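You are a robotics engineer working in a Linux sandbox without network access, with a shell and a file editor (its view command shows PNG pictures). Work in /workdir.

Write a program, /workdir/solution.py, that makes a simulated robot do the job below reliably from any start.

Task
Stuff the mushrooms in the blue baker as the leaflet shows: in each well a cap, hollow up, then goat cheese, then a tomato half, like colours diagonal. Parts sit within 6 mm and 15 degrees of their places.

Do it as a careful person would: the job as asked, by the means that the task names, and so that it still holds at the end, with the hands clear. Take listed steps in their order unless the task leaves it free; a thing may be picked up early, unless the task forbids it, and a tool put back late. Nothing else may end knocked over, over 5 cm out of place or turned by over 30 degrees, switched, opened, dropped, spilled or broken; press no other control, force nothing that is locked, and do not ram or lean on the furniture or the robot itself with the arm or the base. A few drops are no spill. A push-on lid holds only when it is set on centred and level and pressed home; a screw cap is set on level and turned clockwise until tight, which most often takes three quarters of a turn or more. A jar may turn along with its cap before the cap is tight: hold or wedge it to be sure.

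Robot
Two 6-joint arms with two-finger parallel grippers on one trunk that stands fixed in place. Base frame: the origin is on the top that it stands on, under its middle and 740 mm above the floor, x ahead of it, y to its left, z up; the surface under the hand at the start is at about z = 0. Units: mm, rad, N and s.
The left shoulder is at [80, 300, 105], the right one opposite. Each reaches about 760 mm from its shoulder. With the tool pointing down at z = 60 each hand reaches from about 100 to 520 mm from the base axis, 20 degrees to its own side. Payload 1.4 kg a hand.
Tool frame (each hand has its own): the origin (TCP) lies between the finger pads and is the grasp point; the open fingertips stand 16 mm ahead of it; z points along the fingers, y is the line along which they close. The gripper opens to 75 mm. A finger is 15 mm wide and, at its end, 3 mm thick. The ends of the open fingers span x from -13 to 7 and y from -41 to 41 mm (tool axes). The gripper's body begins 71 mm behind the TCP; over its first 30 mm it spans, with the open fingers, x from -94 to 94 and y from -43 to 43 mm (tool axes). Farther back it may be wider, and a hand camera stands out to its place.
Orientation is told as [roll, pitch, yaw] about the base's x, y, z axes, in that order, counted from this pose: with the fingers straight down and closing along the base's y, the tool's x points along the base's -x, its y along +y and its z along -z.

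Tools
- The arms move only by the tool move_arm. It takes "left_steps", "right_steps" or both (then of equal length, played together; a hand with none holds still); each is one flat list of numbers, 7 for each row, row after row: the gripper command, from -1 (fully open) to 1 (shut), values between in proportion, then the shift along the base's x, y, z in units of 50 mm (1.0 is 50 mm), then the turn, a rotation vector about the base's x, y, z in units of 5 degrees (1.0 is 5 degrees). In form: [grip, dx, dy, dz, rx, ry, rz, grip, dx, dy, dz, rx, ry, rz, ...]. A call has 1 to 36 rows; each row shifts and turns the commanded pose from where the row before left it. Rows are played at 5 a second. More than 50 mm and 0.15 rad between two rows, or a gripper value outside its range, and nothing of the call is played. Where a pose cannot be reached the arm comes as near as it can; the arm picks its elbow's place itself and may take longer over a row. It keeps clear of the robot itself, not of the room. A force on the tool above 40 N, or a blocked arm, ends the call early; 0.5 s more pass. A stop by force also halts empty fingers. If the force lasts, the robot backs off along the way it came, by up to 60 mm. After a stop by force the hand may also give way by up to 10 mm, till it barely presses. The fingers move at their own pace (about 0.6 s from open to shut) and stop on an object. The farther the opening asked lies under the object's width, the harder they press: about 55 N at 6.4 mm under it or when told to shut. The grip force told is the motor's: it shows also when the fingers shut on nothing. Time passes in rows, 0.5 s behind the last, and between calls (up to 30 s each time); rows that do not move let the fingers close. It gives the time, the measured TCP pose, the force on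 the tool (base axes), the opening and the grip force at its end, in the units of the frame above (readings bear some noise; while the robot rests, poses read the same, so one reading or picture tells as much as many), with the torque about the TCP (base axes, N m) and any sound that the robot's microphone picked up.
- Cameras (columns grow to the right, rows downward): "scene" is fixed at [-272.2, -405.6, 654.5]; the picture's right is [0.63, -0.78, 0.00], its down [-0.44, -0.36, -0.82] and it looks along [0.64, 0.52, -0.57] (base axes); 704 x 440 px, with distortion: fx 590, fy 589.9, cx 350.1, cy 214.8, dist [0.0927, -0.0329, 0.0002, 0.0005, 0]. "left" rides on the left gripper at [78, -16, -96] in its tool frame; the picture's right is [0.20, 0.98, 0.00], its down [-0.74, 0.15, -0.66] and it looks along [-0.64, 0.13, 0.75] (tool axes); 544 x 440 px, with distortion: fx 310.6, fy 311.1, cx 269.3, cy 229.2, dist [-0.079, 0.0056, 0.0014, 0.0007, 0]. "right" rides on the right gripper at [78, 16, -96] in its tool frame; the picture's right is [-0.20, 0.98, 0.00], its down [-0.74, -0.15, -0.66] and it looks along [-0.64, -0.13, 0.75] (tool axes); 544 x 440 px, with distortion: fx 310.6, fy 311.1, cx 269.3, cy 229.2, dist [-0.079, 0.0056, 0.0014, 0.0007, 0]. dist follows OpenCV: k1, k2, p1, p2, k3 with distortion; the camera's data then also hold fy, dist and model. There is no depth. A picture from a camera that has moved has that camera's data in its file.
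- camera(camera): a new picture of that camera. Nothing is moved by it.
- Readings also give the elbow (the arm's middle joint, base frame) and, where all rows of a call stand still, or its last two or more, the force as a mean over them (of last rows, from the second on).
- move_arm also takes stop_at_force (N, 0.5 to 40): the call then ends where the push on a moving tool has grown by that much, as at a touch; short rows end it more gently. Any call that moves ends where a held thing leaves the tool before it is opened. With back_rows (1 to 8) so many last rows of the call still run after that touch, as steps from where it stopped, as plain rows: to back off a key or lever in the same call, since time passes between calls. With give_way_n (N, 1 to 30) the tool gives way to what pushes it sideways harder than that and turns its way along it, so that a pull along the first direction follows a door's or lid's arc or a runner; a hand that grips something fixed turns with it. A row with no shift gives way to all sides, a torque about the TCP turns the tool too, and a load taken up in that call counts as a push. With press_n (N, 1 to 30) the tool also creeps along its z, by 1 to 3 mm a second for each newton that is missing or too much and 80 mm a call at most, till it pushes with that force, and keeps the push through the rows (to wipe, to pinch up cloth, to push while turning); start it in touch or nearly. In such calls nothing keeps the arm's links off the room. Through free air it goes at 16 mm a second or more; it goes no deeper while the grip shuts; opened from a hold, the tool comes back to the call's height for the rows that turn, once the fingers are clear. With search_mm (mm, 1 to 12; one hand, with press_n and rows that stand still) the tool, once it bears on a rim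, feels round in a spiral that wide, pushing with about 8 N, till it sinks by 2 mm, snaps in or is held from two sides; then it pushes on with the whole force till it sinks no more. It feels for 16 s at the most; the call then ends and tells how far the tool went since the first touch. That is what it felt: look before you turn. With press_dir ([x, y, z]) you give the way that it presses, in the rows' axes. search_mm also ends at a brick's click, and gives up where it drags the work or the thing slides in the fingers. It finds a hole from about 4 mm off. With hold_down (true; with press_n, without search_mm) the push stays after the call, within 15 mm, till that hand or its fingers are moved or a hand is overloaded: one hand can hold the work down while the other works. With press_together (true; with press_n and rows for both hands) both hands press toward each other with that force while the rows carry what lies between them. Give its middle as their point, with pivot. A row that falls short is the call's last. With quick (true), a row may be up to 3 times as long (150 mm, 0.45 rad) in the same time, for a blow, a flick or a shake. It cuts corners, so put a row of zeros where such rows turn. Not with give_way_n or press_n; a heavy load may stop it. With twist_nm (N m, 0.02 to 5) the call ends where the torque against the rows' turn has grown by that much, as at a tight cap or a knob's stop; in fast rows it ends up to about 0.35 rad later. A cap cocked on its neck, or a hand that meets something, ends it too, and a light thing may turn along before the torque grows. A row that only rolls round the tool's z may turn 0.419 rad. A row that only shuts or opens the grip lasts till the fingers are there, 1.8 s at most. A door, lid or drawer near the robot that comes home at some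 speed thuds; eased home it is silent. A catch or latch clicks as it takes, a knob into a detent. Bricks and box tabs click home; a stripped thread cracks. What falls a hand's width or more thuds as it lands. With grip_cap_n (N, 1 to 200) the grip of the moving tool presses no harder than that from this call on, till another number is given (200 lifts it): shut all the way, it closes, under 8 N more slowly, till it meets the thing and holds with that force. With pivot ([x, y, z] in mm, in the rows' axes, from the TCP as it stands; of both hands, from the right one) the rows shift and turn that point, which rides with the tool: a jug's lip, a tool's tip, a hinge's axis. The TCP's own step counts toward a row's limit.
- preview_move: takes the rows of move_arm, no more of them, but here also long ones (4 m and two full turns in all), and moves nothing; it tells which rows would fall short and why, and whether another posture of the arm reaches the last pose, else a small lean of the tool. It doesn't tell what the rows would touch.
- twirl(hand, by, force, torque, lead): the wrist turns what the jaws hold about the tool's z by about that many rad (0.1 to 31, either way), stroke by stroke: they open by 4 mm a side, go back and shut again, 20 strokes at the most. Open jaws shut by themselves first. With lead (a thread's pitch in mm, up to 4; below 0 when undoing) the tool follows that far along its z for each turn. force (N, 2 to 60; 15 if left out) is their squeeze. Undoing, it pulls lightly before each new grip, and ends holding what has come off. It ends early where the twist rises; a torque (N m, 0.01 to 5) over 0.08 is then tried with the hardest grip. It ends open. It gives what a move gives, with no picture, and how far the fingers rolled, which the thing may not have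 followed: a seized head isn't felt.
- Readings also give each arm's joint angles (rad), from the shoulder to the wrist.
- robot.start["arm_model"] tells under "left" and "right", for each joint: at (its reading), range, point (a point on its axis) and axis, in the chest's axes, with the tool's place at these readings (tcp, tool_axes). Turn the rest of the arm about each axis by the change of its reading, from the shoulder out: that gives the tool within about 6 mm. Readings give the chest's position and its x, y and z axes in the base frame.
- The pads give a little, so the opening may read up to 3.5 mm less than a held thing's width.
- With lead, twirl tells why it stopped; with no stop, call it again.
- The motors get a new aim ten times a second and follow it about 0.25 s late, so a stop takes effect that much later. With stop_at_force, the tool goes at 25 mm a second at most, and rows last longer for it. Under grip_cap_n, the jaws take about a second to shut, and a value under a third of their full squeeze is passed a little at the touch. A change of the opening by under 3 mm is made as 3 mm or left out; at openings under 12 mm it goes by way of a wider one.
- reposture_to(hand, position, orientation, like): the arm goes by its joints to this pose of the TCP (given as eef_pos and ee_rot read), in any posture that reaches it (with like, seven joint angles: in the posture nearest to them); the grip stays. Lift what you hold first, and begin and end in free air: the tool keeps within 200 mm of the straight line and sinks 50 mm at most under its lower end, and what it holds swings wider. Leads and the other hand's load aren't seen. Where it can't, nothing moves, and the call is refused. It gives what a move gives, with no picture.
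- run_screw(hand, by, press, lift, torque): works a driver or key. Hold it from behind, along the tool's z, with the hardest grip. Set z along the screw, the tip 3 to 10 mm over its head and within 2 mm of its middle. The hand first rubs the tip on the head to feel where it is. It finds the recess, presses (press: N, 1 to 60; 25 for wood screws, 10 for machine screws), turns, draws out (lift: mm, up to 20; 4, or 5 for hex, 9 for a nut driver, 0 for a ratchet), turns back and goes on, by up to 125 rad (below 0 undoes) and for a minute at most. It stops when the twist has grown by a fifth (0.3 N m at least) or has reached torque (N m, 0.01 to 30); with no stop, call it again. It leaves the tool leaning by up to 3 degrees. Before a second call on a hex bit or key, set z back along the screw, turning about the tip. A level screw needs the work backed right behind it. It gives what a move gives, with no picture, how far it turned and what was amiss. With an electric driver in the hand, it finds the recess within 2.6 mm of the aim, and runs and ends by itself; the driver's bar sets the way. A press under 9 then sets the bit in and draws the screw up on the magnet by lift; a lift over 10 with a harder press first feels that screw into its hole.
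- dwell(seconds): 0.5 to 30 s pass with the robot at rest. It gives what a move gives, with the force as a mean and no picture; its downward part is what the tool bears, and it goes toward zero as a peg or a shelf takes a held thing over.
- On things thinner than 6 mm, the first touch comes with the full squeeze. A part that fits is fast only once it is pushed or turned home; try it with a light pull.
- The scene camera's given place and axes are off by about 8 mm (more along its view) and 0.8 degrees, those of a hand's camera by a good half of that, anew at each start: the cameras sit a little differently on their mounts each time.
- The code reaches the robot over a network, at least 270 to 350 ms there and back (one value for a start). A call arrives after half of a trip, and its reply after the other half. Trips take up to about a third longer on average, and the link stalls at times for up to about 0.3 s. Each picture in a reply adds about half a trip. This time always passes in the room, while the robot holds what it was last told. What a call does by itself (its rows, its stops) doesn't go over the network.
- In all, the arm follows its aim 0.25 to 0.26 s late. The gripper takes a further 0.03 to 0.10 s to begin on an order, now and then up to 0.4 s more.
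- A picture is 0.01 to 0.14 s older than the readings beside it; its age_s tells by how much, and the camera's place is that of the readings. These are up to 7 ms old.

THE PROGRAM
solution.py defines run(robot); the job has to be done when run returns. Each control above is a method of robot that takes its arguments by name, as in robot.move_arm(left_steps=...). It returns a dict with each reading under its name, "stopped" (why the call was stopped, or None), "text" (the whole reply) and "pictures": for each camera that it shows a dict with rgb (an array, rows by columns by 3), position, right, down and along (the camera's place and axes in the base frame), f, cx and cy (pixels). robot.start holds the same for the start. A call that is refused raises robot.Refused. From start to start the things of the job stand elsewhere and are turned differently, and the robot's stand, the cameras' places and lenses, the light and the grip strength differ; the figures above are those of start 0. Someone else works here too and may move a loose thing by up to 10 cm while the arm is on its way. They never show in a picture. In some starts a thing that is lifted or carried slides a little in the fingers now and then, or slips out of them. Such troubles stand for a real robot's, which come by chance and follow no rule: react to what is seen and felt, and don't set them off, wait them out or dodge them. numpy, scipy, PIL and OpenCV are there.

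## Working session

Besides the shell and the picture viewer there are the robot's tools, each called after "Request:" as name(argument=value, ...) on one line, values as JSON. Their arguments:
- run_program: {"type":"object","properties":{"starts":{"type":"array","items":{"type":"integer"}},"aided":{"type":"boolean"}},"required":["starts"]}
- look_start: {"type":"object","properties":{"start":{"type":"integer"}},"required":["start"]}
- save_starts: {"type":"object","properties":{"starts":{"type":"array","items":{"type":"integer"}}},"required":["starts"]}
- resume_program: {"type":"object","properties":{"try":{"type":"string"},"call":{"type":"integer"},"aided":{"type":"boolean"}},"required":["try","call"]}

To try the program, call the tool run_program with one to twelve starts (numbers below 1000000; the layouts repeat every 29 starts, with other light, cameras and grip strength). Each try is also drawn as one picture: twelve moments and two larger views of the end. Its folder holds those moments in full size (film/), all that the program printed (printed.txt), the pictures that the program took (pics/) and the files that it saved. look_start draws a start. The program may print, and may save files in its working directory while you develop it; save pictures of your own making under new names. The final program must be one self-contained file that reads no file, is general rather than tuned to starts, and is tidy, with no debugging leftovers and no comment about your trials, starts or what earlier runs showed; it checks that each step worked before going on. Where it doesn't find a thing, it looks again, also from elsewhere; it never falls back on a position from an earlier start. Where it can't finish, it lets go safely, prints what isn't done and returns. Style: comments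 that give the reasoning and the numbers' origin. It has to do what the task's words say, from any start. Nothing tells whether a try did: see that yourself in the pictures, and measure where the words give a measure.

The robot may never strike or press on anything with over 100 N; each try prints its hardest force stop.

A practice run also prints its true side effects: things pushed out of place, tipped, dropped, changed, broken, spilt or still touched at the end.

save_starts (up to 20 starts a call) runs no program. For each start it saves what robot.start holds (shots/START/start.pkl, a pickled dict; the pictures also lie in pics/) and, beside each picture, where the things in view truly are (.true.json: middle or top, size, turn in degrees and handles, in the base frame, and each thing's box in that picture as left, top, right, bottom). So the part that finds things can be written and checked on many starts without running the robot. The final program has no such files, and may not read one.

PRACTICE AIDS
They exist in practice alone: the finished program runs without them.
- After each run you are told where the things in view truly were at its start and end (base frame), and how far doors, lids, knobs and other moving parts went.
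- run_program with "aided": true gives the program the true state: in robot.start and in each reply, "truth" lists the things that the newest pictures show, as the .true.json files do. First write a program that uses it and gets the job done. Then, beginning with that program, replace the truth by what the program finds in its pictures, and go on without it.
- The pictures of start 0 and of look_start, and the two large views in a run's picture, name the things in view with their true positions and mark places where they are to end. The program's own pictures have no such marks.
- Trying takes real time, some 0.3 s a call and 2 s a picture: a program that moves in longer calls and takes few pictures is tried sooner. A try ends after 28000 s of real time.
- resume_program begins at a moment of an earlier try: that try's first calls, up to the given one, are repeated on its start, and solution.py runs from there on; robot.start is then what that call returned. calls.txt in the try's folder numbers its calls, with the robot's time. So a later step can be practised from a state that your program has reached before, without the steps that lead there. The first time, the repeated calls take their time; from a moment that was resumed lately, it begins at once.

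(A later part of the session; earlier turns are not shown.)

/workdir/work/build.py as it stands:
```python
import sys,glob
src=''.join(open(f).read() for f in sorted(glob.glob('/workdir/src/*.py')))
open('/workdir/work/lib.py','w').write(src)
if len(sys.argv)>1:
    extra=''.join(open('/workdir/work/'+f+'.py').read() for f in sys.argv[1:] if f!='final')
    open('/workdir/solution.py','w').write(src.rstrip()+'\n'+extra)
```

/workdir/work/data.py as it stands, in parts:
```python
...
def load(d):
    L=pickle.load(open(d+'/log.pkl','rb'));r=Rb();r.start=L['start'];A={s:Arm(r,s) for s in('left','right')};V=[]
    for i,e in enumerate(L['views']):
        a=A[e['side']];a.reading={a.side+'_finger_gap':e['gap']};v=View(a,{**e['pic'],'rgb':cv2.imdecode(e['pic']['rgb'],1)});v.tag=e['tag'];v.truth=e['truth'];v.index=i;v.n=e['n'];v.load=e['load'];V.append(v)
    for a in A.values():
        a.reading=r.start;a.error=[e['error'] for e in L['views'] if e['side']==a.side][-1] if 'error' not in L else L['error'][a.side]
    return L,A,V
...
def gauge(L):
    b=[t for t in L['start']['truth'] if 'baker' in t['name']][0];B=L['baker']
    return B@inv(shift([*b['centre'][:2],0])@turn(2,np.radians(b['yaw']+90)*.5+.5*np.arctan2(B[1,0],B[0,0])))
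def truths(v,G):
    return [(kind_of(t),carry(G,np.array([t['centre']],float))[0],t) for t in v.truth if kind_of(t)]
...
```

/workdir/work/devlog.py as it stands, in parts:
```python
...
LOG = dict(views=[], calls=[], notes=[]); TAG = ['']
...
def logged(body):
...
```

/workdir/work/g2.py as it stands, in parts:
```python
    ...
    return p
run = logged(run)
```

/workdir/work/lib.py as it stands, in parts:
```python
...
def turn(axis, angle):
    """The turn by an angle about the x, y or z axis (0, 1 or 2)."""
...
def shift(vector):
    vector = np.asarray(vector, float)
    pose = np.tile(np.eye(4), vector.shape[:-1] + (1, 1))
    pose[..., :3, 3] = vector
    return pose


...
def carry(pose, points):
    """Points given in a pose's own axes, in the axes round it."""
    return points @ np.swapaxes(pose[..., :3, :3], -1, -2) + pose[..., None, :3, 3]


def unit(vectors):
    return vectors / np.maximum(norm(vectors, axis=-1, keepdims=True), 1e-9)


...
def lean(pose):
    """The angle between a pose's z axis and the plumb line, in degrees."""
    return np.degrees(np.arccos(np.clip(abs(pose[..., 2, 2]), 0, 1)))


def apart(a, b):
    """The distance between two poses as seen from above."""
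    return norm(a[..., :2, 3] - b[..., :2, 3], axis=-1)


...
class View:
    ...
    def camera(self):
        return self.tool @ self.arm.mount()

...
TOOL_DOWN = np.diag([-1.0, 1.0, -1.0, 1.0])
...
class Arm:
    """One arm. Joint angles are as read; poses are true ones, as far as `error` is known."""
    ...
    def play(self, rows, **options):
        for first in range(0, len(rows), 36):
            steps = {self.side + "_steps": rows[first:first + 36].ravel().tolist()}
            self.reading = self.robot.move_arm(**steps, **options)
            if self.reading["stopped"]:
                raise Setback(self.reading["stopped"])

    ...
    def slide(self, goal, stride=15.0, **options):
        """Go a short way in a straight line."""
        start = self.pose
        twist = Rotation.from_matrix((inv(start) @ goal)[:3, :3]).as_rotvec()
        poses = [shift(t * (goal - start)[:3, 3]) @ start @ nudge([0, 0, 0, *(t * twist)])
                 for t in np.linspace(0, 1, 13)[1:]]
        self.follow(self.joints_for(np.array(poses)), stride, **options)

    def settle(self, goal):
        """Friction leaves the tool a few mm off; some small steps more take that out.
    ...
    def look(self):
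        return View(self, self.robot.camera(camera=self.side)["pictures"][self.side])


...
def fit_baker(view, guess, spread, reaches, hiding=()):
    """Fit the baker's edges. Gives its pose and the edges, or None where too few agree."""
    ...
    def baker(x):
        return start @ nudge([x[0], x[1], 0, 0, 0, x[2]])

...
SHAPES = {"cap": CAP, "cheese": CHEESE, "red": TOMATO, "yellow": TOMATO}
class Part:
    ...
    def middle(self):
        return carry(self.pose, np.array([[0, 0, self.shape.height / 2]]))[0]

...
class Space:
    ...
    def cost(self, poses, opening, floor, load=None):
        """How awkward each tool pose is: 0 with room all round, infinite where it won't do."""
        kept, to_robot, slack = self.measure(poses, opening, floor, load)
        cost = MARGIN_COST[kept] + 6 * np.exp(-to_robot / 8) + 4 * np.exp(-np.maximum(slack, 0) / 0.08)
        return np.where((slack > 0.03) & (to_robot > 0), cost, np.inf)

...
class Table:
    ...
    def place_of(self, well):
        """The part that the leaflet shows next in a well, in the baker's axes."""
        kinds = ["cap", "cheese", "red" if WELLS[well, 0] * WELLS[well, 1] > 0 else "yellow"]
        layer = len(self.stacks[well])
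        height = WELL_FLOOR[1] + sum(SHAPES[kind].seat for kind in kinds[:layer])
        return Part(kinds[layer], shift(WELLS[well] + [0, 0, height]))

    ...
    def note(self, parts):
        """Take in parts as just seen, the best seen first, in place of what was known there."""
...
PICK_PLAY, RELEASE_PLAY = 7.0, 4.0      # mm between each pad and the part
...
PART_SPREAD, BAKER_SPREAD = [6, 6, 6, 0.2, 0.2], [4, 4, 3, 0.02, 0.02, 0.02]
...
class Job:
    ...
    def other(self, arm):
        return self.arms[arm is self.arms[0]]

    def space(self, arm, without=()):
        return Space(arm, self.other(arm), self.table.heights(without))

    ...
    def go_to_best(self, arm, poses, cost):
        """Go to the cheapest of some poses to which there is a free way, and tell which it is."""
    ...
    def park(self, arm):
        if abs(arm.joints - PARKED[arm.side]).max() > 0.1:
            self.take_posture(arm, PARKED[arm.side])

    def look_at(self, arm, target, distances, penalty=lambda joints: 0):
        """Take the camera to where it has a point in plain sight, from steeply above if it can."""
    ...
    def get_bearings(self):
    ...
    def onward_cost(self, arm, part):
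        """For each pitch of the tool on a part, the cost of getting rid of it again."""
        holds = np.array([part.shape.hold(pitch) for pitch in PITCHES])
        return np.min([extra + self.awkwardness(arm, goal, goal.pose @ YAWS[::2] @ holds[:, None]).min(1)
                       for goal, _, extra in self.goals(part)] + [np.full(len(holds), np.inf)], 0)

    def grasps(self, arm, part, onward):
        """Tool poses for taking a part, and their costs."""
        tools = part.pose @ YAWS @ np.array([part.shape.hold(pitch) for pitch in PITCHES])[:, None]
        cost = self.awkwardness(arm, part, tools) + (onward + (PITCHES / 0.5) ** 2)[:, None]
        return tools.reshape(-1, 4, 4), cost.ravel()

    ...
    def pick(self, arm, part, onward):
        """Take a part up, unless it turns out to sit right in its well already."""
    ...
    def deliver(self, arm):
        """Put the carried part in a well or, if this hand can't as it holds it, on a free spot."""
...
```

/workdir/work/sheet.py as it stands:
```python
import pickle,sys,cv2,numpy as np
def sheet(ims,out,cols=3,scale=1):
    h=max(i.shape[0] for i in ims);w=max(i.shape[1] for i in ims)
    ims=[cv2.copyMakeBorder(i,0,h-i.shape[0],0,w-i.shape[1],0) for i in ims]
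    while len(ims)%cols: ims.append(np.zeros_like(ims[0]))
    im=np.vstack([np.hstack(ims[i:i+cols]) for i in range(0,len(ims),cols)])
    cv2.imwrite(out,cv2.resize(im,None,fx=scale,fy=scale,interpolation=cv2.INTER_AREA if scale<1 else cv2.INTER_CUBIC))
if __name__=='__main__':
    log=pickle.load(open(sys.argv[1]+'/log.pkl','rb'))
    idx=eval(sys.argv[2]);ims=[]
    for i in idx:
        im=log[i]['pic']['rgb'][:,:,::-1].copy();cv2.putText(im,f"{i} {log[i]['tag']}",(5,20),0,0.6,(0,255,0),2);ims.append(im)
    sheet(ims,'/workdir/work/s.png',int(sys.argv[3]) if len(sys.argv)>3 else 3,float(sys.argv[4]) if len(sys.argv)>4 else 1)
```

View /workdir/runs/011_start14/film.png

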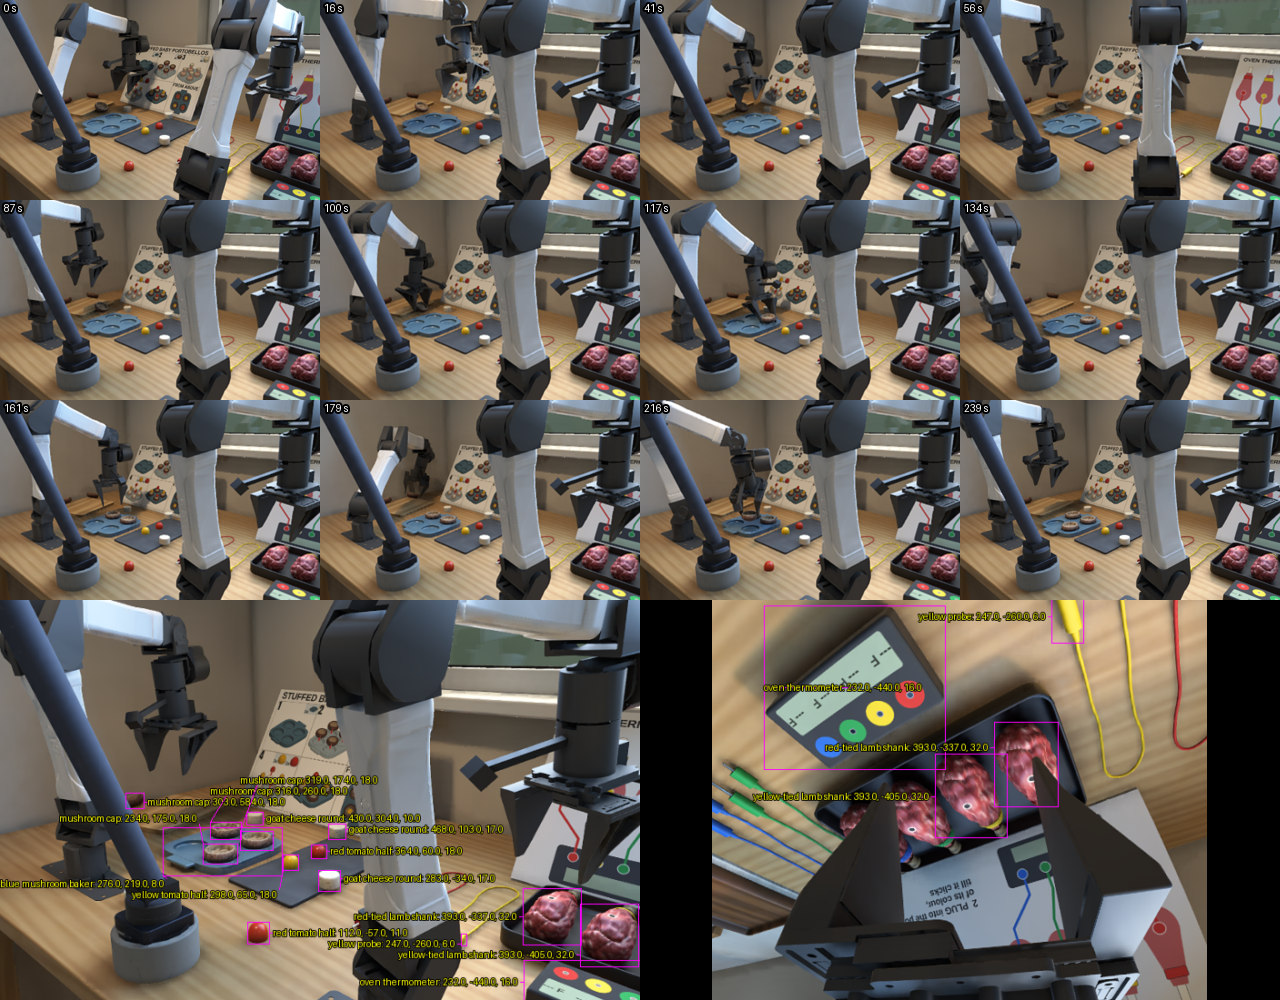

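```bash
cd /workdir && python3 work/data.py runs/011_start14 "range(21,33)" 4 0.7 && python3 - <<'EOF'
import pickle,numpy as np
L=pickle.load(open('/workdir/runs/011_start14/log.pkl','rb'))
np.set_printoptions(suppress=True,linewidth=200,precision=1)
for n,name,k,o in L['calls'][45:120]:
    if name=='move_arm' and 'left_steps' in k:
        r=np.reshape(k['left_steps'],(-1,7));print(n,'t%.1f'%o['t'],len(r),'g%.2f'%r[-1,0],r[:,1:4].sum(0)*50,np.array(o['left_eef_pos']),np.array(o['left_ft_force']),o['left_finger_gap'],o['left_finger_force'])
    else: print(n,name)
EOF
```

```text
46 camera
47 move_arm
48 t91.5 17 g-1.00 [ 63.8  59.8 -48.4] [324.  421.8 103.2] [1.8 1.6 1.3] 74.9 0.0
49 camera
50 t94.5 7 g-0.96 [ 31.2 -49.5 -27.2] [352.9 372.   75.5] [-4.3 -1.6 -0.6] 74.9 0.1
51 camera
52 t96.5 4 g-0.96 [  0.5   7.9 -33.6] [356.1 378.   42.8] [ 0.4 -0.4  0.6] 74.9 0.1
53 t98.1 4 g-0.96 [ -3.2   4.3 -12.8] [353.8 381.8  30.5] [0.4 1.  0.8] 74.9 0.0
54 camera
55 t99.7 1 g-0.96 [-1.   1.5 -0.5] [352.2 383.3  29.7] [ 0.7 -0.1  0.6] 74.9 0.1
56 t101.7 1 g1.00 [0. 0. 0.] [351.1 383.5  28.3] [-3.2 -1.5 -0.9] 55.4 11.0
57 t103.3 4 g1.00 [-0.1 -0.  15.1] [349.6 384.6  39.1] [-0.3 -0.1 -1.7] 54.6 6.8
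58 t105.1 5 g1.00 [  5.2 -11.1  40.1] [354.4 375.4  80. ] [-0.4 -1.2 -1.3] 54.6 7.1
59 t107.5 7 g1.00 [ -33.8 -195.   -11.7] [324.1 183.1  70. ] [-0.3  0.4 -1.1] 54.6 6.9
60 camera
61 t109.6 4 g1.00 [ -3.4  -3.5 -29.7] [318.6 178.2  43.1] [0.4 0.6 0.8] 54.6 7.0
62 t110.7 1 g1.00 [ 2.1  1.4 -2.8] [319.7 179.4  38.2] [ 1.2 -1.5  1.3] 54.6 7.7
63 t111.8 1 g1.00 [1.  0.2 2.1] [320.3 178.8  39.2] [-0.7  0.6 -1.7] 54.6 7.2
64 t112.8 1 g1.00 [0.4 0.8 1.1] [321.2 180.2  39.9] [-2.6 -0.4 -0.5] 54.6 6.6
65 camera
66 t114.3 1 g1.00 [-1.2  0.   0. ] [320.8 179.2  40.5] [ 0.1 -0.5 -0.3] 54.6 6.7
67 t115.3 1 g1.00 [-0.8  1.  -0.6] [319.3 180.2  40.2] [ 1.5  0.6 -0.5] 54.6 6.5
68 t116.3 1 g1.00 [ 0.7  0.  -3.6] [320.2 180.7  38.1] [-4.6 -0.3 -1. ] 54.6 6.9
69 t117.3 1 g1.00 [-0.2 -0.5 -1.5] [320.3 180.   36.4] [-0.4  0.1 -0.5] 54.6 7.0
70 t118.6 2 g1.00 [-0.2  0.2 -2.3] [320.3 180.3  34.6] [-1.3 -0.4  1.3] 54.6 7.4
71 t119.8 1 g-0.80 [0. 0. 0.] [323.2 179.1  35.3] [-1.2 -0.5 -0.3] 67.5 0.1
72 t121.5 4 g-0.80 [-0.1  0.  15.1] [319.7 179.9  47.5] [0.4 0.2 0.1] 67.5 0.0
73 t123.1 4 g-0.80 [ 1.8 10.  33.7] [320.7 189.1  81.4] [ 0.1  0.2 -1.6] 67.5 0.1
74 camera
75 t125.2 4 g-0.80 [ 2.6 14.3 48. ] [324.3 203.4 127.9] [-3.2 -1.9 -2.9] 67.5 0.0
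76 t127.4 5 g-1.00 [-16.1  17.6 -23.9] [307.8 221.2 106.2] [ 2.6 -0.1  1.3] 74.5 0.0
77 camera
78 t131.4 11 g-1.00 [-122.1  280.8    3.1] [187.1 500.9 110.2] [-0.3 -0.9 -1.9] 74.5 0.0
79 camera
80 t133.5 3 g-0.96 [ -1.4 -11.  -33.5] [184.1 491.5  77. ] [ 0.3 -0.1  1.3] 74.5 0.1
81 camera
82 t135.6 4 g-0.96 [ 16.1   5.5 -35.3] [201.7 495.8  44. ] [-0.8  2.6  0.8] 74.5 0.2
83 t137.2 4 g-0.96 [  3.1   3.4 -13.4] [203.7 499.3  29.9] [0.5 0.4 0. ] 74.5 0.1
84 camera
85 t138.7 1 g-0.96 [ 0.9 -0.9  0.7] [204.6 498.8  29.1] [-1.2  3.8 -0.1] 74.5 0.1
86 t139.8 1 g-0.96 [ 0.  -0.4  1.5] [204.4 498.3  29.4] [-0.5  0.4 -0.1] 74.5 0.0
87 t142.0 1 g1.00 [0. 0. 0.] [204.5 497.8  29.8] [-1.2 -0.3  0.1] 56.2 2.6
88 t143.6 4 g1.00 [-0.  -0.2 15.1] [204.5 497.8  43.7] [ 0.5  0.2 -3.2] 56.2 2.8
89 t145.2 4 g1.00 [-19.   -8.4  32.9] [186.2 489.4  75.2] [ 1.4 -0.2 -1.4] 56.2 3.0
90 t149.1 15 g1.00 [ 130.7 -227.6   -6.6] [317.2 261.8  71.9] [-1.7  0.7 -2.1] 56.2 2.2
91 camera
92 t151.4 5 g1.00 [ -1.8  -3.6 -32.8] [314.2 259.1  40.9] [1.4 0.1 0.8] 56.2 2.8
93 t152.4 1 g1.00 [ 1.2 -0.9 -1.8] [315.6 258.8  38.3] [-1.2  0.8 -0.6] 56.2 2.9
94 camera
95 t154.2 2 g1.00 [-0.2  0.3 -4.1] [316.6 258.3  35.4] [ 0.7 -0.7  0.1] 56.2 2.8
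96 t155.2 1 g1.00 [-1.2  0.8 -1.2] [315.7 258.6  33.7] [1.3 1.  1.7] 56.2 3.1
97 t156.4 2 g1.00 [-0.3  0.5 -2. ] [315.4 258.8  31.7] [ 0.5 -0.3  0.5] 56.2 3.0
98 t157.6 1 g-0.80 [0. 0. 0.] [315.5 258.8  31.4] [0.  1.4 1.6] 67.1 0.0
99 t159.3 4 g-0.80 [-0.1  0.  15.1] [314.3 259.8  42.4] [ 0.3 -0.4 -0.9] 67.1 0.1
100 t160.9 4 g-0.80 [-2.  -3.9 34.9] [313.3 256.4  78.4] [-0.4  0.  -0.8] 67.1 0.1
101 camera
102 t164.7 11 g-1.00 [ 72.7 268.8 135. ] [387.4 522.5 217.2] [-3.1 -4.  -3.8] 74.9 0.1
103 camera
104 t169.2 14 g-0.96 [  62.1   30.9 -144.5] [448.5 555.8  71.4] [-4.5 -1.  -1.3] 72.2 0.1
105 camera
106 t171.3 4 g-0.96 [ -1.8  14.8 -28.7] [447.3 568.   45.7] [-0.9 -0.7  0.2] 72.2 0.1
107 t172.9 4 g-0.96 [ -1.6   7.8 -13.8] [445.5 574.3  30.4] [8.1 2.4 2.6] 72.2 0.1
108 camera
109 t174.5 1 g-0.96 [-1.4  1.8  3.2] [445.5 574.   30.3] [ 3.6 -1.   0.4] 71.8 0.1
110 t175.5 1 g-0.96 [-1.4  2.1  3.3] [443.4 573.4  33. ] [-5.3 -5.  -1.8] 71.8 0.2
111 t176.5 1 g-0.96 [0.7 2.7 0.6] [443.1 573.2  33.9] [ 2.1 -3.1  0.7] 71.8 0.0
112 t177.6 1 g-0.96 [ 1.   2.9 -0.3] [444.1 573.8  32.6] [-5.  -6.2 -0.7] 71.8 0.1
113 t178.6 1 g-0.96 [-0.   2.3  1. ] [443.6 573.3  33.3] [-10.3  -9.8  -2.8] 71.8 0.0
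114 t179.7 1 g-0.96 [0.5 2.8 0.3] [443.6 573.7  33.3] [-0.7 -5.   0.9] 71.8 0.0
115 t181.7 1 g1.00 [0. 0. 0.] [444.7 579.2  33.9] [-9.2 -7.7 -0.9] 53.8 9.2
116 t183.2 3 g1.00 [-0.1 -0.1 15. ] [443.7 578.9  42.3] [-9.  -8.7 -4.8] 53.4 6.6
117 t185.2 5 g1.00 [  4.5 -24.4  36.2] [447.5 566.8  81.5] [-7.7 -3.2 -3.3] 53.4 7.7
118 dwell
119 t188.2 1 g-0.96 [0. 0. 0.] [447.6 567.2  82.6] [1.7 0.  0.2] 73.7 0.0
120 t189.7 4 g-0.96 [  1.8 -24.1  42.8] [447.4 555.3 110.4] [-7.7 -3.8 -2.4] 73.7 0.0
```

View /workdir/work/s.png

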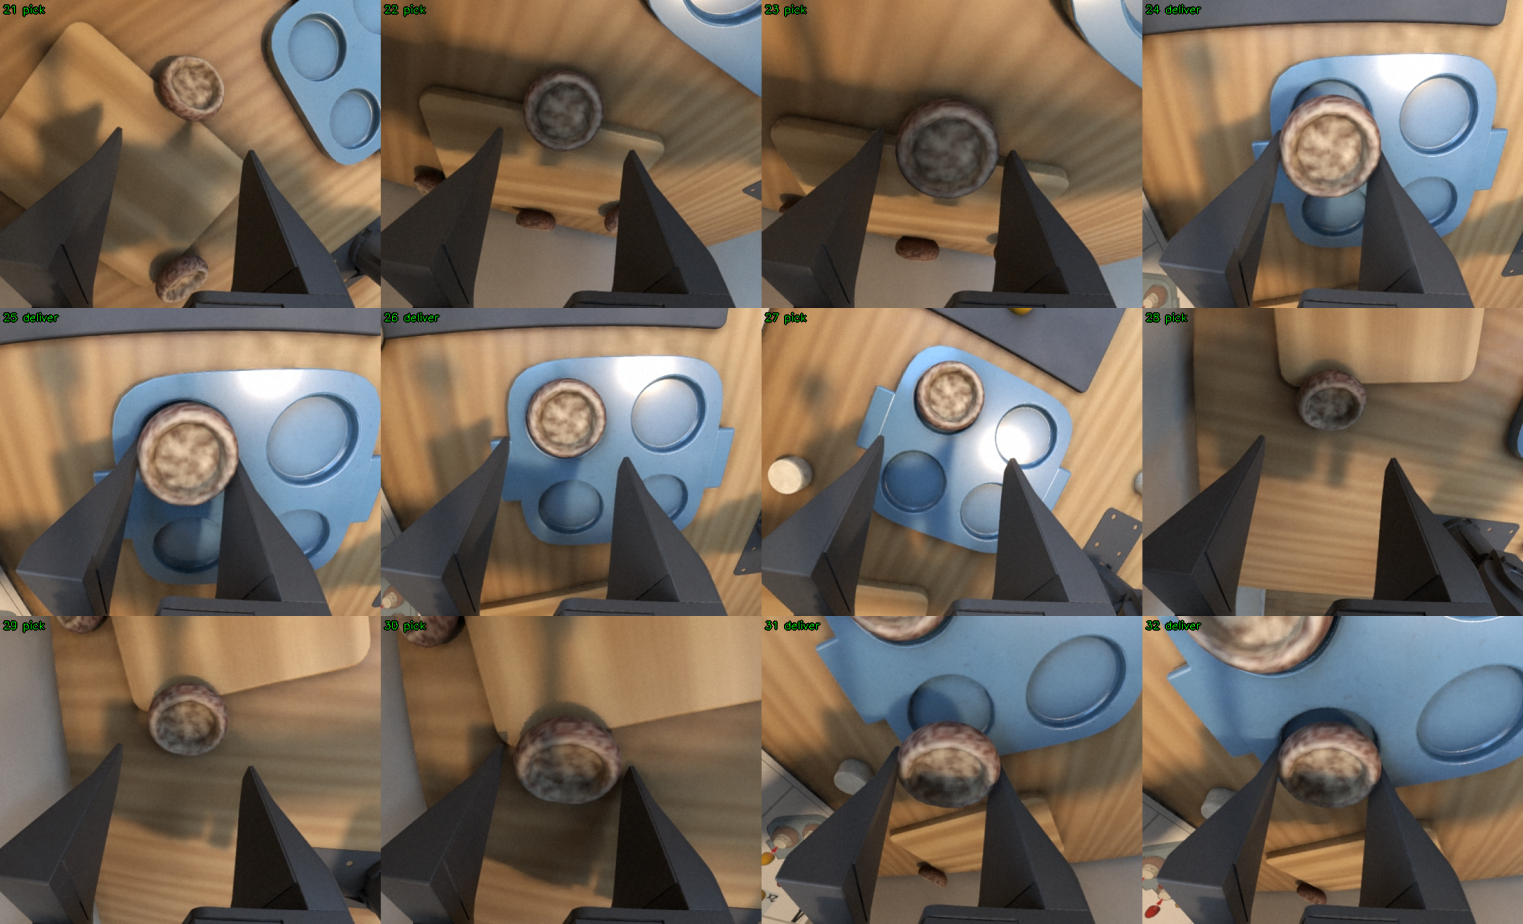

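```bash
cd /workdir && python3 work/data.py runs/011_start14 "range(33,44)" 4 0.7 && cat > work/a1.py <<'EOF'
from data import *
d=sys.argv[1];L,A,V=load(d);G=gauge(L)
for v,e in zip(V,L['views']):
    for kind,g,p in e.get('fits',[]):
        P=Part(kind,g if p is None else p);T=[t for t in truths(v,G) if t[0]==kind]
        if not T: continue
        t=min(T,key=lambda t:norm(t[1]-P.middle))
        print(v.index,v.tag,kind,'ok' if p is not None else 'FAIL','err',P.middle-t[1],'lean %.0f/%d'%(lean(P.pose),t[2]['tilt']),'true',t[2]['centre'],t[2]['foot_top_z'],'in tool',carry(inv(v.tool),P.middle[None])[0],'tool lean %.0f'%lean(v.tool),'tips z',carry(v.tool,np.array([[2,s*v.gap/2,15] for s in(-1,1)]))[:,2])
EOF
cd work && python3 a1.py ../runs/011_start14
```

```text
22 pick cap ok err [-0.1 -0.8  0.5] lean 29/29 true [354.0, 386.0, 18.0] [-12.0, 48.0] in tool [-1.1 -2.4 60. ] tool lean 11 tips z [62.2 61.8]
23 pick cap ok err [-0.2  0.2  0.5] lean 28/29 true [354.0, 386.0, 18.0] [-12.0, 48.0] in tool [-0.4  0.3 14.4] tool lean 12 tips z [17.6 17.1]
24 deliver cap ok err [ 0.7  0.6 -2.3] lean 5/1 true [323.0, 179.0, 59.0] [46.0, 72.0] in tool [ 1.6  0.8 13.8] tool lean 16 tips z [56.2 55.3]
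25 deliver cap ok err [ 0.1  1.2 -2.8] lean 5/2 true [320.0, 175.0, 29.0] [16.0, 42.0] in tool [ 1.2  0.6 14.1] tool lean 16 tips z [26.  25.2]
26 deliver cap ok err [0.6 1.1 0.5] lean 2/0 true [319.0, 174.0, 18.0] [6.0, 30.0] in tool [-2.3  0.  64.4] tool lean 17 tips z [67.2 66.8]
29 pick cap ok err [ 0.6 -1.7  0.9] lean 32/32 true [208.0, 503.0, 19.0] [-11.0, 49.0] in tool [ 4.2  0.5 63.7] tool lean 25 tips z [73.1 54.2]
30 pick cap ok err [ 0.5 -2.5  0.9] lean 31/32 true [208.0, 503.0, 19.0] [-11.0, 49.0] in tool [ 3.9  0.3 12.7] tool lean 25 tips z [26.8  7.5]
31 deliver cap ok err [ 1.   1.2 -1.2] lean 2/1 true [318.0, 262.0, 61.0] [48.0, 74.0] in tool [ 0.2  0.8 13.8] tool lean 7 tips z [58.3 58.5]
32 deliver cap ok err [ 1.3  1.  -0.9] lean 3/1 true [316.0, 260.0, 27.0] [14.0, 40.0] in tool [ 0.1  0.7 13.7] tool lean 7 tips z [24.6 24.6]
33 deliver cap ok err [0.5 0.1 0.9] lean 1/0 true [316.0, 260.0, 18.0] [6.0, 30.0] in tool [ 4.3  0.1 60.4] tool lean 7 tips z [64.  64.6]
35 pick cap ok err [2.6 0.2 3. ] lean 29/29 true [443.0, 578.0, 18.0] [-8.0, 44.0] in tool [ 2.9  0.1 59. ] tool lean 26 tips z [49.6 72.3]
36 pick cap ok err [1.  0.6 4.7] lean 29/29 true [443.0, 578.0, 18.0] [-8.0, 44.0] in tool [ 2.6  2.8 12.2] tool lean 26 tips z [ 7.4 31.4]
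38 pick cap ok err [1.5 0.5 3.5] lean 17/17 true [451.0, 573.0, 16.0] [-6.0, 37.0] in tool [ 1.2  2.4 64. ] tool lean 29 tips z [51.6 71.5]
39 pick cap ok err [1.8 0.1 4.6] lean 16/17 true [451.0, 573.0, 16.0] [-6.0, 37.0] in tool [ 4.4 -0.  12.8] tool lean 28 tips z [10.  29.1]
40 deliver cap ok err [ 3.2  0.8 -0.1] lean 1/2 true [234.0, 176.0, 59.0] [46.0, 72.0] in tool [ 4.6  0.7 18.2] tool lean 28 tips z [63.2 62.6]
41 deliver cap ok err [ 3.1  1.6 -0.2] lean 1/2 true [235.0, 174.0, 27.0] [14.0, 40.0] in tool [ 4.4  0.8 18.7] tool lean 28 tips z [31.5 30.9]
42 deliver cap ok err [ 1.3 -0.5  0.9] lean 1/0 true [234.0, 175.0, 18.0] [6.0, 30.0] in tool [11.7 -1.2 66.4] tool lean 27 tips z [69.1 69. ]
```

View /workdir/work/s.png

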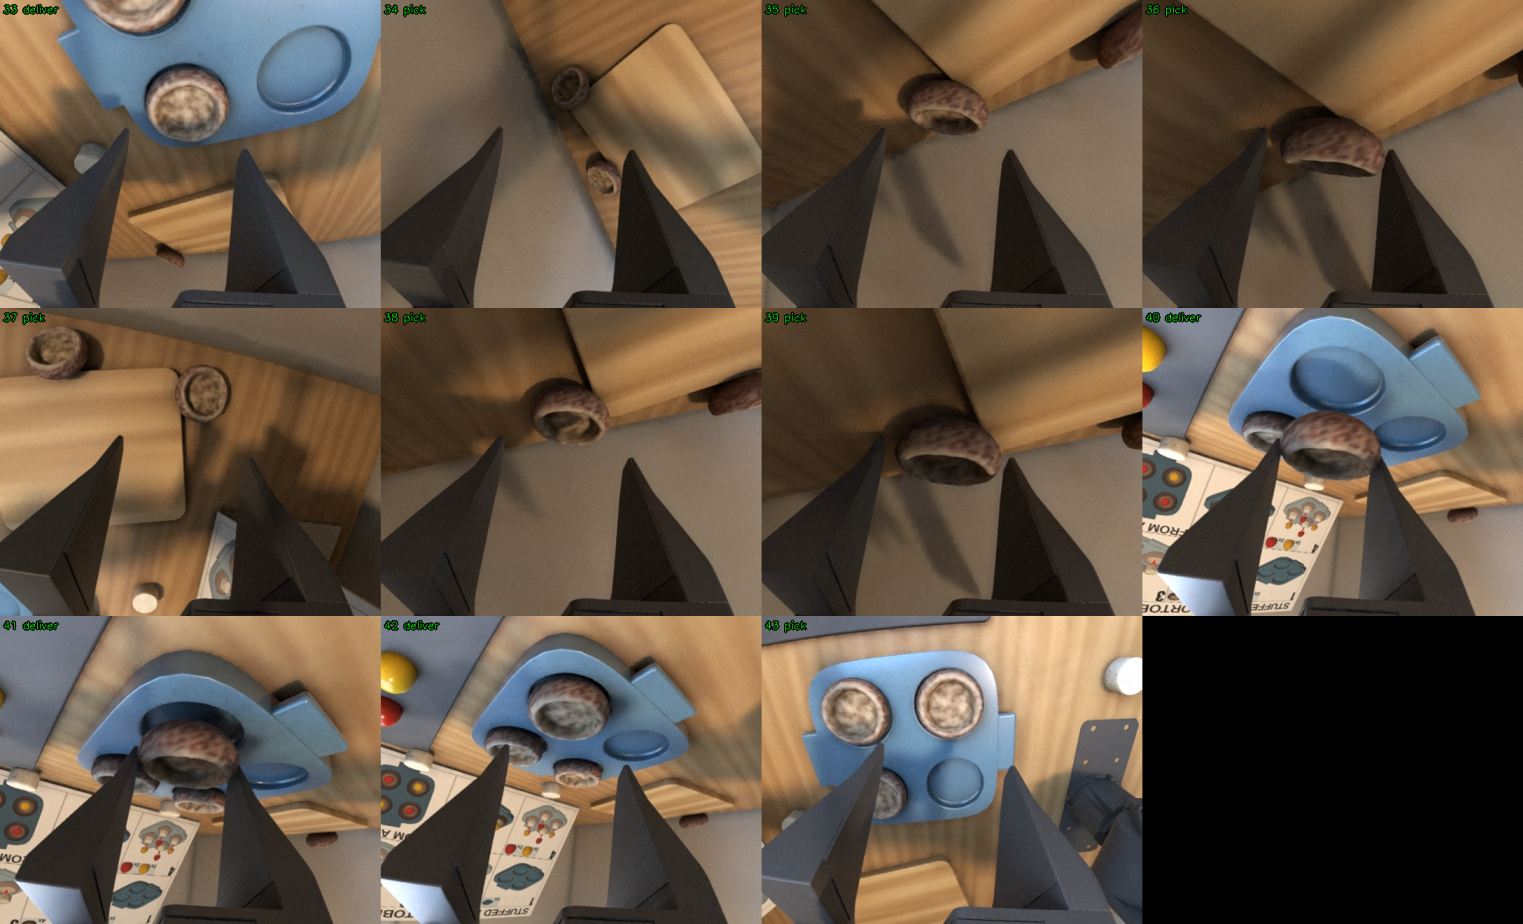

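```bash
cd /workdir && cat > work/a2.py <<'EOF'
from data import *
def true_baker(t,B):
    yaw=np.radians(t['yaw']+90)
    return shift([*t['centre'][:2],0])@turn(2,yaw)
def rows(d):
  L,A,V=load(d);G=gauge(L)
  for v,e in zip(V,L['views']):
    b=[t for t in v.truth if 'baker' in t['name']]
    for kind,g,p in e.get('fits',[]):
        if not b or p is None: continue
        P=Part(kind,p);T=[t for t in truths(v,np.eye(4)) if t[0]==kind]
        if not T: continue
        TB=true_baker(b[0],L['baker'])
        hide=[Part(k,G@shift(c-[0,0,SHAPES[k].height/2])).hull for k,c,_ in truths(v,np.eye(4))]+[P.hull]
        f=fit_baker(v,G@TB,BAKER_SPREAD,(10,8,6,4,3,2),hide)
        if f is None or apart(f[0],p)>110: continue
        rel=carry(inv(f[0]),P.middle[None])[0]
        t=min(T,key=lambda t:norm(carry(inv(TB),t[1][None])[0]-rel));tr=carry(inv(TB),t[1][None])[0]
        err=rel-tr;c=v.camera[:3,3];s=unit(P.middle-c)
        print(v.index,v.tag,kind,'held' if v.load else 'free','rel err',err,'along sight %.1f'%(err@s),'lean %.0f/%d'%(lean(P.pose),t[2]['tilt']),'true rel',tr,'baker fit',(inv(G@TB)@f[0])[:3,3],'lean %.1f'%lean(f[0]),len(f[1].points),b[0]['centre'][:2],b[0]['yaw'],'slant %.0f'%np.degrees(np.arccos(-s[2])))
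if __name__=='__main__':
    for d in sys.argv[1:]: rows(d)
EOF
cd work && python3 a2.py ../runs/011_start14
```

```text
24 deliver cap held rel err [ 0.8  1.3 -3.2] along sight 3.4 lean 5/1 true rel [ 43.6 -40.5  59. ] baker fit [-0.1 -0.8  0.8] lean 0.4 155 [278.0, 218.0] -88.0 slant 22
25 deliver cap held rel err [ 0.7  1.3 -3.7] along sight 3.9 lean 5/2 true rel [ 40.5 -44.4  29. ] baker fit [-0.5  0.   0.9] lean 0.3 86 [278.0, 218.0] -88.0 slant 22
26 deliver cap free rel err [-1.1  0.7 -0.3] along sight 0.5 lean 2/0 true rel [ 42.2 -45.7  18. ] baker fit [ 1.  -0.3  0.9] lean 0.6 163 [276.0, 219.0] -89.0 slant 12
31 deliver cap held rel err [ 0.3  1.7 -1.5] along sight 2.3 lean 2/1 true rel [42.7 42.3 61. ] baker fit [ 0.5 -1.1  0.8] lean 0.5 105 [276.0, 219.0] -89.0 slant 45
32 deliver cap held rel err [ 0.7  1.  -0.6] along sight 1.2 lean 3/1 true rel [40.7 40.3 27. ] baker fit [ 0.8 -0.4  0.1] lean 0.5 72 [276.0, 219.0] -89.0 slant 46
33 deliver cap free rel err [-0.1  0.6  0.6] along sight -0.2 lean 1/0 true rel [40.7 40.3 18. ] baker fit [ 0.7 -0.8  0.6] lean 0.4 113 [276.0, 219.0] -89.0 slant 34
40 deliver cap held rel err [ 0.4  0.4 -0.7] along sight 0.8 lean 1/2 true rel [-42.7 -42.3  59. ] baker fit [ 2.  -0.2 -0.3] lean 0.9 103 [276.0, 219.0] -89.0 slant 63
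41 deliver cap held rel err [ 0.4  1.6 -1.2] along sight 1.7 lean 1/2 true rel [-41.8 -44.3  27. ] baker fit [ 2.2 -0.2 -0. ] lean 1.0 83 [276.0, 219.0] -89.0 slant 63
42 deliver cap free rel err [-1.3 -0.5  0. ] along sight -1.1 lean 1/0 true rel [-42.8 -43.3  18. ] baker fit [ 2.1 -0.  -0.4] lean 1.1 103 [276.0, 219.0] -89.0 slant 51
```

```bash
cd /workdir && cat > work/g3.py <<'EOF'
def experiment(robot):
    job = Job(robot); TAG[0] = 'survey'; job.get_bearings(); T = job.table
    LOG['baker'] = T.baker; LOG['error'] = {a.side: a.error for a in job.arms}
    arm = job.arms[0]; job.park(job.other(arm))
    for pitch, opening, yaw in ((0, 58, 90), (20, 58, 90), (-20, 58, 90), (0, 34, 0), (0, 26, 0)):
        arm.opening = opening
        at = T.baker @ shift([0, 0, 15]) @ turn(2, np.radians(yaw)) @ turn(1, np.radians(pitch)) @ TOOL_DOWN @ shift([-2, 0, -15])
        c = [shift([0, 0, 30]) @ at, shift([0, 0, 30]) @ T.baker @ turn(2, np.pi) @ inv(T.baker) @ at]
        k = job.go_to_best(arm, np.array(c), job.space(arm).cost(np.array(c), opening, 0)); at = shift([0, 0, -30]) @ c[k]
        arm.slide(shift([0, 0, 8]) @ at, stride=6); arm.settle(shift([0, 0, 8]) @ at)
        TAG[0] = 'touch'
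        for i in range(9):
            v = arm.look(); f = fit_baker(v, T.baker, BAKER_SPREAD, (10, 8, 6, 4, 3, 2), [p.hull for p in T.loose])
            tips = carry(v.tool, np.array([[2, s * v.gap / 2, 15] for s in (-1, 1)]))
            note('touch', pitch, opening, i, 'kin', tips[:, 2], 'baker', None if f is None else carry(inv(f[0]), tips)[:, 2], np.array(arm.reading['left_ft_force']), v.gap)
            if i < 8: arm.play(np.array([[1 - 2 * opening / 75, 0, 0, -2.2 / 50, 0, 0, 0]]))
        arm.slide(shift([0, 0, 40]) @ arm.pose, stride=8)
    plain = Arm.set_opening
    def trial(self, opening, **k):
        if opening: return plain(self, opening, **k)
        wide = self.opening; d = wide - 2 * PICK_PLAY; r = lambda: (self.gap, self.reading[self.side + '_finger_force'])
        for cap, ask in ((2, 0), (3, 0), (4, 0), (5, 0), (3, d - 8), (4, d - 8), (5, d - 8), (4, d - 5), (1, 0)):
            t = self.reading['t']; plain(self, ask, grip_cap_n=cap); a = r(); t = self.reading['t'] - t
            self.reading = self.robot.dwell(seconds=1); b = r()
            note('grip', round(d), 'cap', cap, 'ask', round(ask), a, b, 't %.1f' % t)
            plain(self, wide)
        plain(self, 0, grip_cap_n=3)
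    Arm.set_opening = trial
    def check(self, arm): note('gap', arm.gap, arm.reading[arm.side + '_finger_force'])
    Job.check_grip = check
    for layer, kinds in enumerate((('cap',), ('cheese',), ('red',))):
        T.stacks = [T.stacks[0]] + [[T.place_of(w) for _ in range(0)] for w in (1, 2, 3)]
        job.open_wells = lambda part: [0] if T.place_of(0).kind == part.kind else []
        opts = []
        for p in T.loose:
            if p.kind in kinds and lean(p.pose) < 10:
                on = job.onward_cost(arm, p); opts.append((job.grasps(arm, p, on)[1].min(), p, on))
        c, p, on = min(opts, key=lambda o: o[0])
        try:
            job.pick(arm, p, on); job.deliver(arm)
        except Setback as e:
            note('setback', e)
            if not len(T.stacks[0]) > layer: T.stacks[0].append(T.place_of(0)); T.loose.pop(0)
    TAG[0] = 'end'; job.look_at(arm, T.baker[:3, 3], (200,))
run = logged(experiment)
EOF
sed -i 's/^run = logged(run)$/_run = run\nrun = logged(_run)/' work/g2.py
python3 work/build.py devlog g2 g3; python3 - <<'EOF'
import json,glob
for i in range(29):
    T={}
    for f in glob.glob(f'/workdir/shots/{i}/pics/*.true.json'):
        for t in json.load(open(f))['things']:
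            if 'centre' in t: T[t['name'],tuple(t['centre'])]=t
    b=[t for t in T.values() if 'baker' in t['name']][0]
    print(i,b['centre'][:2],' '.join('%s(%d,%d)t%d'%(t['name'].split()[-1][:3] if 'tomato' not in t['name'] else t['name'][0],*t['centre'][:2],t['tilt']) for t in T.values() if t.get('tilt',0)>4))
EOF
```

```text
0 [356.0, 181.0] cap(261,85)t7 cap(398,65)t16
1 [354.0, 116.0] rou(241,-196)t17
2 [354.0, 73.0] rou(466,-196)t22
3 [325.0, 69.0] 
4 [331.0, 112.0] cap(438,201)t12 y(465,-166)t20
5 [341.0, 69.0] cap(416,456)t29 rou(395,-196)t17
6 [342.0, 183.0] rou(185,54)t25
7 [362.0, 197.0] cap(271,290)t25
8 [334.0, 214.0] cap(173,423)t5 cap(437,282)t25
9 [338.0, 182.0] cap(456,228)t25 y(190,19)t27
10 [333.0, 74.0] cap(341,196)t29
11 [338.0, 134.0] cap(457,443)t15
12 [294.0, 181.0] cap(171,218)t15
13 [330.0, 230.0] rou(170,30)t16 cap(451,186)t24
14 [278.0, 218.0] cap(303,584)t29 cap(443,578)t29 cap(354,386)t29 pro(247,-260)t90
15 [363.0, 84.0] rou(190,-143)t19 cap(286,405)t17 cap(495,340)t11
16 [330.0, 80.0] r(181,-75)t17
17 [330.0, 280.0] cap(435,209)t19 cap(115,497)t30
18 [317.0, 81.0] y(311,-222)t22
19 [309.0, 104.0] cap(425,406)t20 rou(296,-200)t14 cap(416,188)t23
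20 [330.0, 180.0] y(467,68)t23
21 [325.0, 176.0] cap(220,268)t15 cap(442,357)t28 cap(200,70)t20
22 [330.0, 180.0] cap(453,313)t30
23 [330.0, 180.0] r(183,-25)t19
24 [330.0, 180.0] r(183,-55)t18 cap(326,297)t31 cap(225,247)t23 y(256,-92)t26
25 [330.0, 180.0] cap(410,284)t12
26 [361.0, 80.0] 
27 [362.0, 167.0] cap(394,286)t28
28 [330.0, 80.0] 
```

Request:
run_program(starts=[3,26], aided=true)

```text
start 3: the program ran to its end; ended at 111 s after 68 calls; force stops 0; side effects: none; picture: runs/012_start3/film.png
truly, at the start (base frame, mm): blue mushroom baker middle [325.0, 69.0, 8.0], turned -90.0 degrees; mushroom cap middle [341.0, 428.0, 12.0], turned -125.0 degrees; goat cheese round middle [348.0, -131.0, 17.0], turned -109.0 degrees; red tomato half middle [124.0, 83.0, 11.0], turned -14.0 degrees; mushroom cap middle [451.0, 395.0, 12.0], turned -58.0 degrees; goat cheese round middle [477.0, -264.0, 10.0], turned 102.0 degrees; yellow tomato half middle [205.0, -118.0, 18.0], turned -78.0 degrees; mushroom cap middle [178.0, 230.0, 12.0], turned 6.0 degrees; goat cheese round middle [386.0, -203.0, 10.0], turned 5.0 degrees; yellow tomato half middle [146.0, 12.0, 11.0], turned 161.0 degrees; mushroom cap middle [328.0, 232.0, 24.0], turned 90.0 degrees; goat cheese round middle [146.0, -157.0, 10.0], turned 26.0 degrees; red tomato half middle [266.0, -159.0, 18.0], turned 126.0 degrees; red probe lead middle [377.0, -309.0, 2.0]; small maple board middle [333.0, 281.0, 6.0], turned -89.0 degrees; yellow probe lead middle [377.0, -389.0, 2.0]
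truly, at the end (base frame, mm): blue mushroom baker middle [325.0, 69.0, 8.0], turned -90.0 degrees; mushroom cap middle [341.0, 428.0, 12.0], turned -125.0 degrees; goat cheese round middle [348.0, -131.0, 17.0], turned -109.0 degrees; red tomato half middle [124.0, 83.0, 11.0], turned -14.0 degrees; mushroom cap middle [451.0, 395.0, 12.0], turned -58.0 degrees; goat cheese round middle [477.0, -264.0, 10.0], turned 102.0 degrees; yellow tomato half middle [205.0, -118.0, 18.0], turned -78.0 degrees; mushroom cap middle [178.0, 230.0, 12.0], turned 6.0 degrees; goat cheese round middle [386.0, -203.0, 10.0], turned 5.0 degrees; yellow tomato half middle [146.0, 12.0, 11.0], turned 161.0 degrees; mushroom cap middle [328.0, 232.0, 24.0], turned 90.0 degrees; goat cheese round middle [146.0, -157.0, 10.0], turned 26.0 degrees; red tomato half middle [266.0, -159.0, 18.0], turned 126.0 degrees; yellow plug middle [231.0, -370.0, 6.0], turned 90.0 degrees; red probe middle [247.0, -330.0, 6.0], turned 90.0 degrees; yellow probe middle [247.0, -410.0, 6.0], turned 90.0 degrees
Traceback (most recent call last):
  File "solution.py", line 1474, in run
    try: body(_Robot(robot))
         ~~~~^^^^^^^^^^^^^^^
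  File "solution.py", line 1513, in experiment
    k = job.go_to_best(arm, np.array(c), job.space(arm).cost(np.array(c), opening, 0)); at = shift([0, 0, -30]) @ c[k]
  File "solution.py", line 1070, in go_to_best
    raise Setback("no free way")
<run_path>.Setback: no free way

cpu 10 views 30

start 26: the program ran to its end; ended at 108 s after 68 calls; force stops 0; side effects: none; picture: runs/012_start26/film.png
truly, at the start (base frame, mm): blue mushroom baker middle [361.0, 80.0, 8.0], turned -87.0 degrees; mushroom cap middle [458.0, 353.0, 12.0], turned 57.0 degrees; goat cheese round middle [299.0, -140.0, 17.0], turned -27.0 degrees; red tomato half middle [319.0, -206.0, 11.0], turned 152.0 degrees; mushroom cap middle [173.0, 331.0, 12.0], turned 133.0 degrees; goat cheese round middle [229.0, -120.0, 17.0], turned 87.0 degrees; yellow tomato half middle [57.0, -97.0, 11.0], turned -91.0 degrees; mushroom cap middle [283.0, 373.0, 24.0], turned 76.0 degrees; goat cheese round middle [248.0, -228.0, 10.0], turned 8.0 degrees; yellow tomato half middle [168.0, 103.0, 11.0], turned 173.0 degrees; mushroom cap middle [159.0, 201.0, 12.0], turned -86.0 degrees; goat cheese round middle [473.0, -181.0, 17.0], turned -160.0 degrees; red tomato half middle [379.0, -114.0, 18.0], turned 128.0 degrees; red probe lead middle [377.0, -309.0, 2.0]; small maple board middle [318.0, 295.0, 6.0], turned -91.0 degrees; yellow probe lead middle [377.0, -389.0, 2.0]
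truly, at the end (base frame, mm): blue mushroom baker middle [361.0, 80.0, 8.0], turned -87.0 degrees; mushroom cap middle [458.0, 353.0, 12.0], turned 57.0 degrees; goat cheese round middle [299.0, -140.0, 17.0], turned -27.0 degrees; red tomato half middle [319.0, -206.0, 11.0], turned 152.0 degrees; goat cheese round middle [229.0, -120.0, 17.0], turned 87.0 degrees; yellow tomato half middle [57.0, -97.0, 11.0], turned -91.0 degrees; mushroom cap middle [283.0, 373.0, 24.0], turned 76.0 degrees; goat cheese round middle [248.0, -228.0, 10.0], turned 8.0 degrees; yellow tomato half middle [168.0, 103.0, 11.0], turned 173.0 degrees; mushroom cap middle [159.0, 201.0, 12.0], turned -86.0 degrees; goat cheese round middle [473.0, -181.0, 17.0], turned -160.0 degrees; red tomato half middle [379.0, -114.0, 18.0], turned 128.0 degrees; red probe middle [247.0, -330.0, 6.0], turned 90.0 degrees; yellow plug middle [231.0, -370.0, 6.0], turned 90.0 degrees; yellow probe middle [247.0, -410.0, 6.0], turned 90.0 degrees; red plug middle [231.0, -290.0, 6.0], turned 90.0 degrees
Traceback (most recent call last):
  File "solution.py", line 1474, in run
    try: body(_Robot(robot))
         ~~~~^^^^^^^^^^^^^^^
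  File "solution.py", line 1513, in experiment
    k = job.go_to_best(arm, np.array(c), job.space(arm).cost(np.array(c), opening, 0)); at = shift([0, 0, -30]) @ c[k]
  File "solution.py", line 1070, in go_to_best
    raise Setback("no free way")
<run_path>.Setback: no free way

cpu 10 views 30
```

```bash
cd /workdir && cat runs/012_start3/notes.txt runs/012_start26/notes.txt | grep -v LOOSE | cut -c1-200
```

```text
touch 0 58 0 kin [21.7 21.8] baker [20.9 21. ] [ 0.4  1.2 -0.4] 58.1
touch 0 58 1 kin [21.8 21.8] baker [20.9 21.1] [ 0.5 -0.3  0.4] 58.1
touch 0 58 2 kin [21.4 21.6] baker [20.6 21. ] [-0.5  1.2 -0.1] 58.1
touch 0 58 3 kin [19.6 19.8] baker [18.6 19. ] [0.1 0.3 0.8] 58.1
touch 0 58 4 kin [17.9 18. ] baker [17.  17.3] [-4.2  4.3 -0.4] 58.1
touch 0 58 5 kin [17.8 18. ] baker [17.  17.3] [-0.6  0.2  3. ] 58.1
touch 0 58 6 kin [17.7 17.9] baker [17.  17.3] [ 3.5 -3.7  3.5] 58.1
touch 0 58 7 kin [17.7 17.9] baker [17.  17.3] [ 1.7 -1.8  4.6] 58.1
touch 0 58 0 kin [22.5 22.5] baker [21.7 21.9] [ 0.3 -0.9 -0.2] 58.0
touch 0 58 1 kin [21.5 21.7] baker [21.3 21.7] [ 1.  -1.   0.1] 58.0
touch 0 58 2 kin [20.1 20.2] baker [19.5 19.8] [0.2 1.3 0.4] 58.0
touch 0 58 3 kin [18.9 19.2] baker [18.7 19.2] [ 0.8 -0.8  0. ] 58.0
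touch 0 58 4 kin [17.2 17.5] baker [16.7 17.3] [ 0.7 -0.9  0.2] 58.0
touch 0 58 5 kin [17.1 17.4] baker [16.8 17.2] [ 4.  -2.7  1.2] 58.0
touch 0 58 6 kin [16.9 17.2] baker [16.7 17.3] [ 1.1 -0.6  3.6] 58.0
touch 0 58 7 kin [16.8 17.1] baker [16.7 17.3] [ 1.3 -1.2  5.1] 58.0
touch 0 58 8 kin [16.5 16.8] baker [16.7 17.2] [ 1.4 -1.9  6.5] 58.0
```

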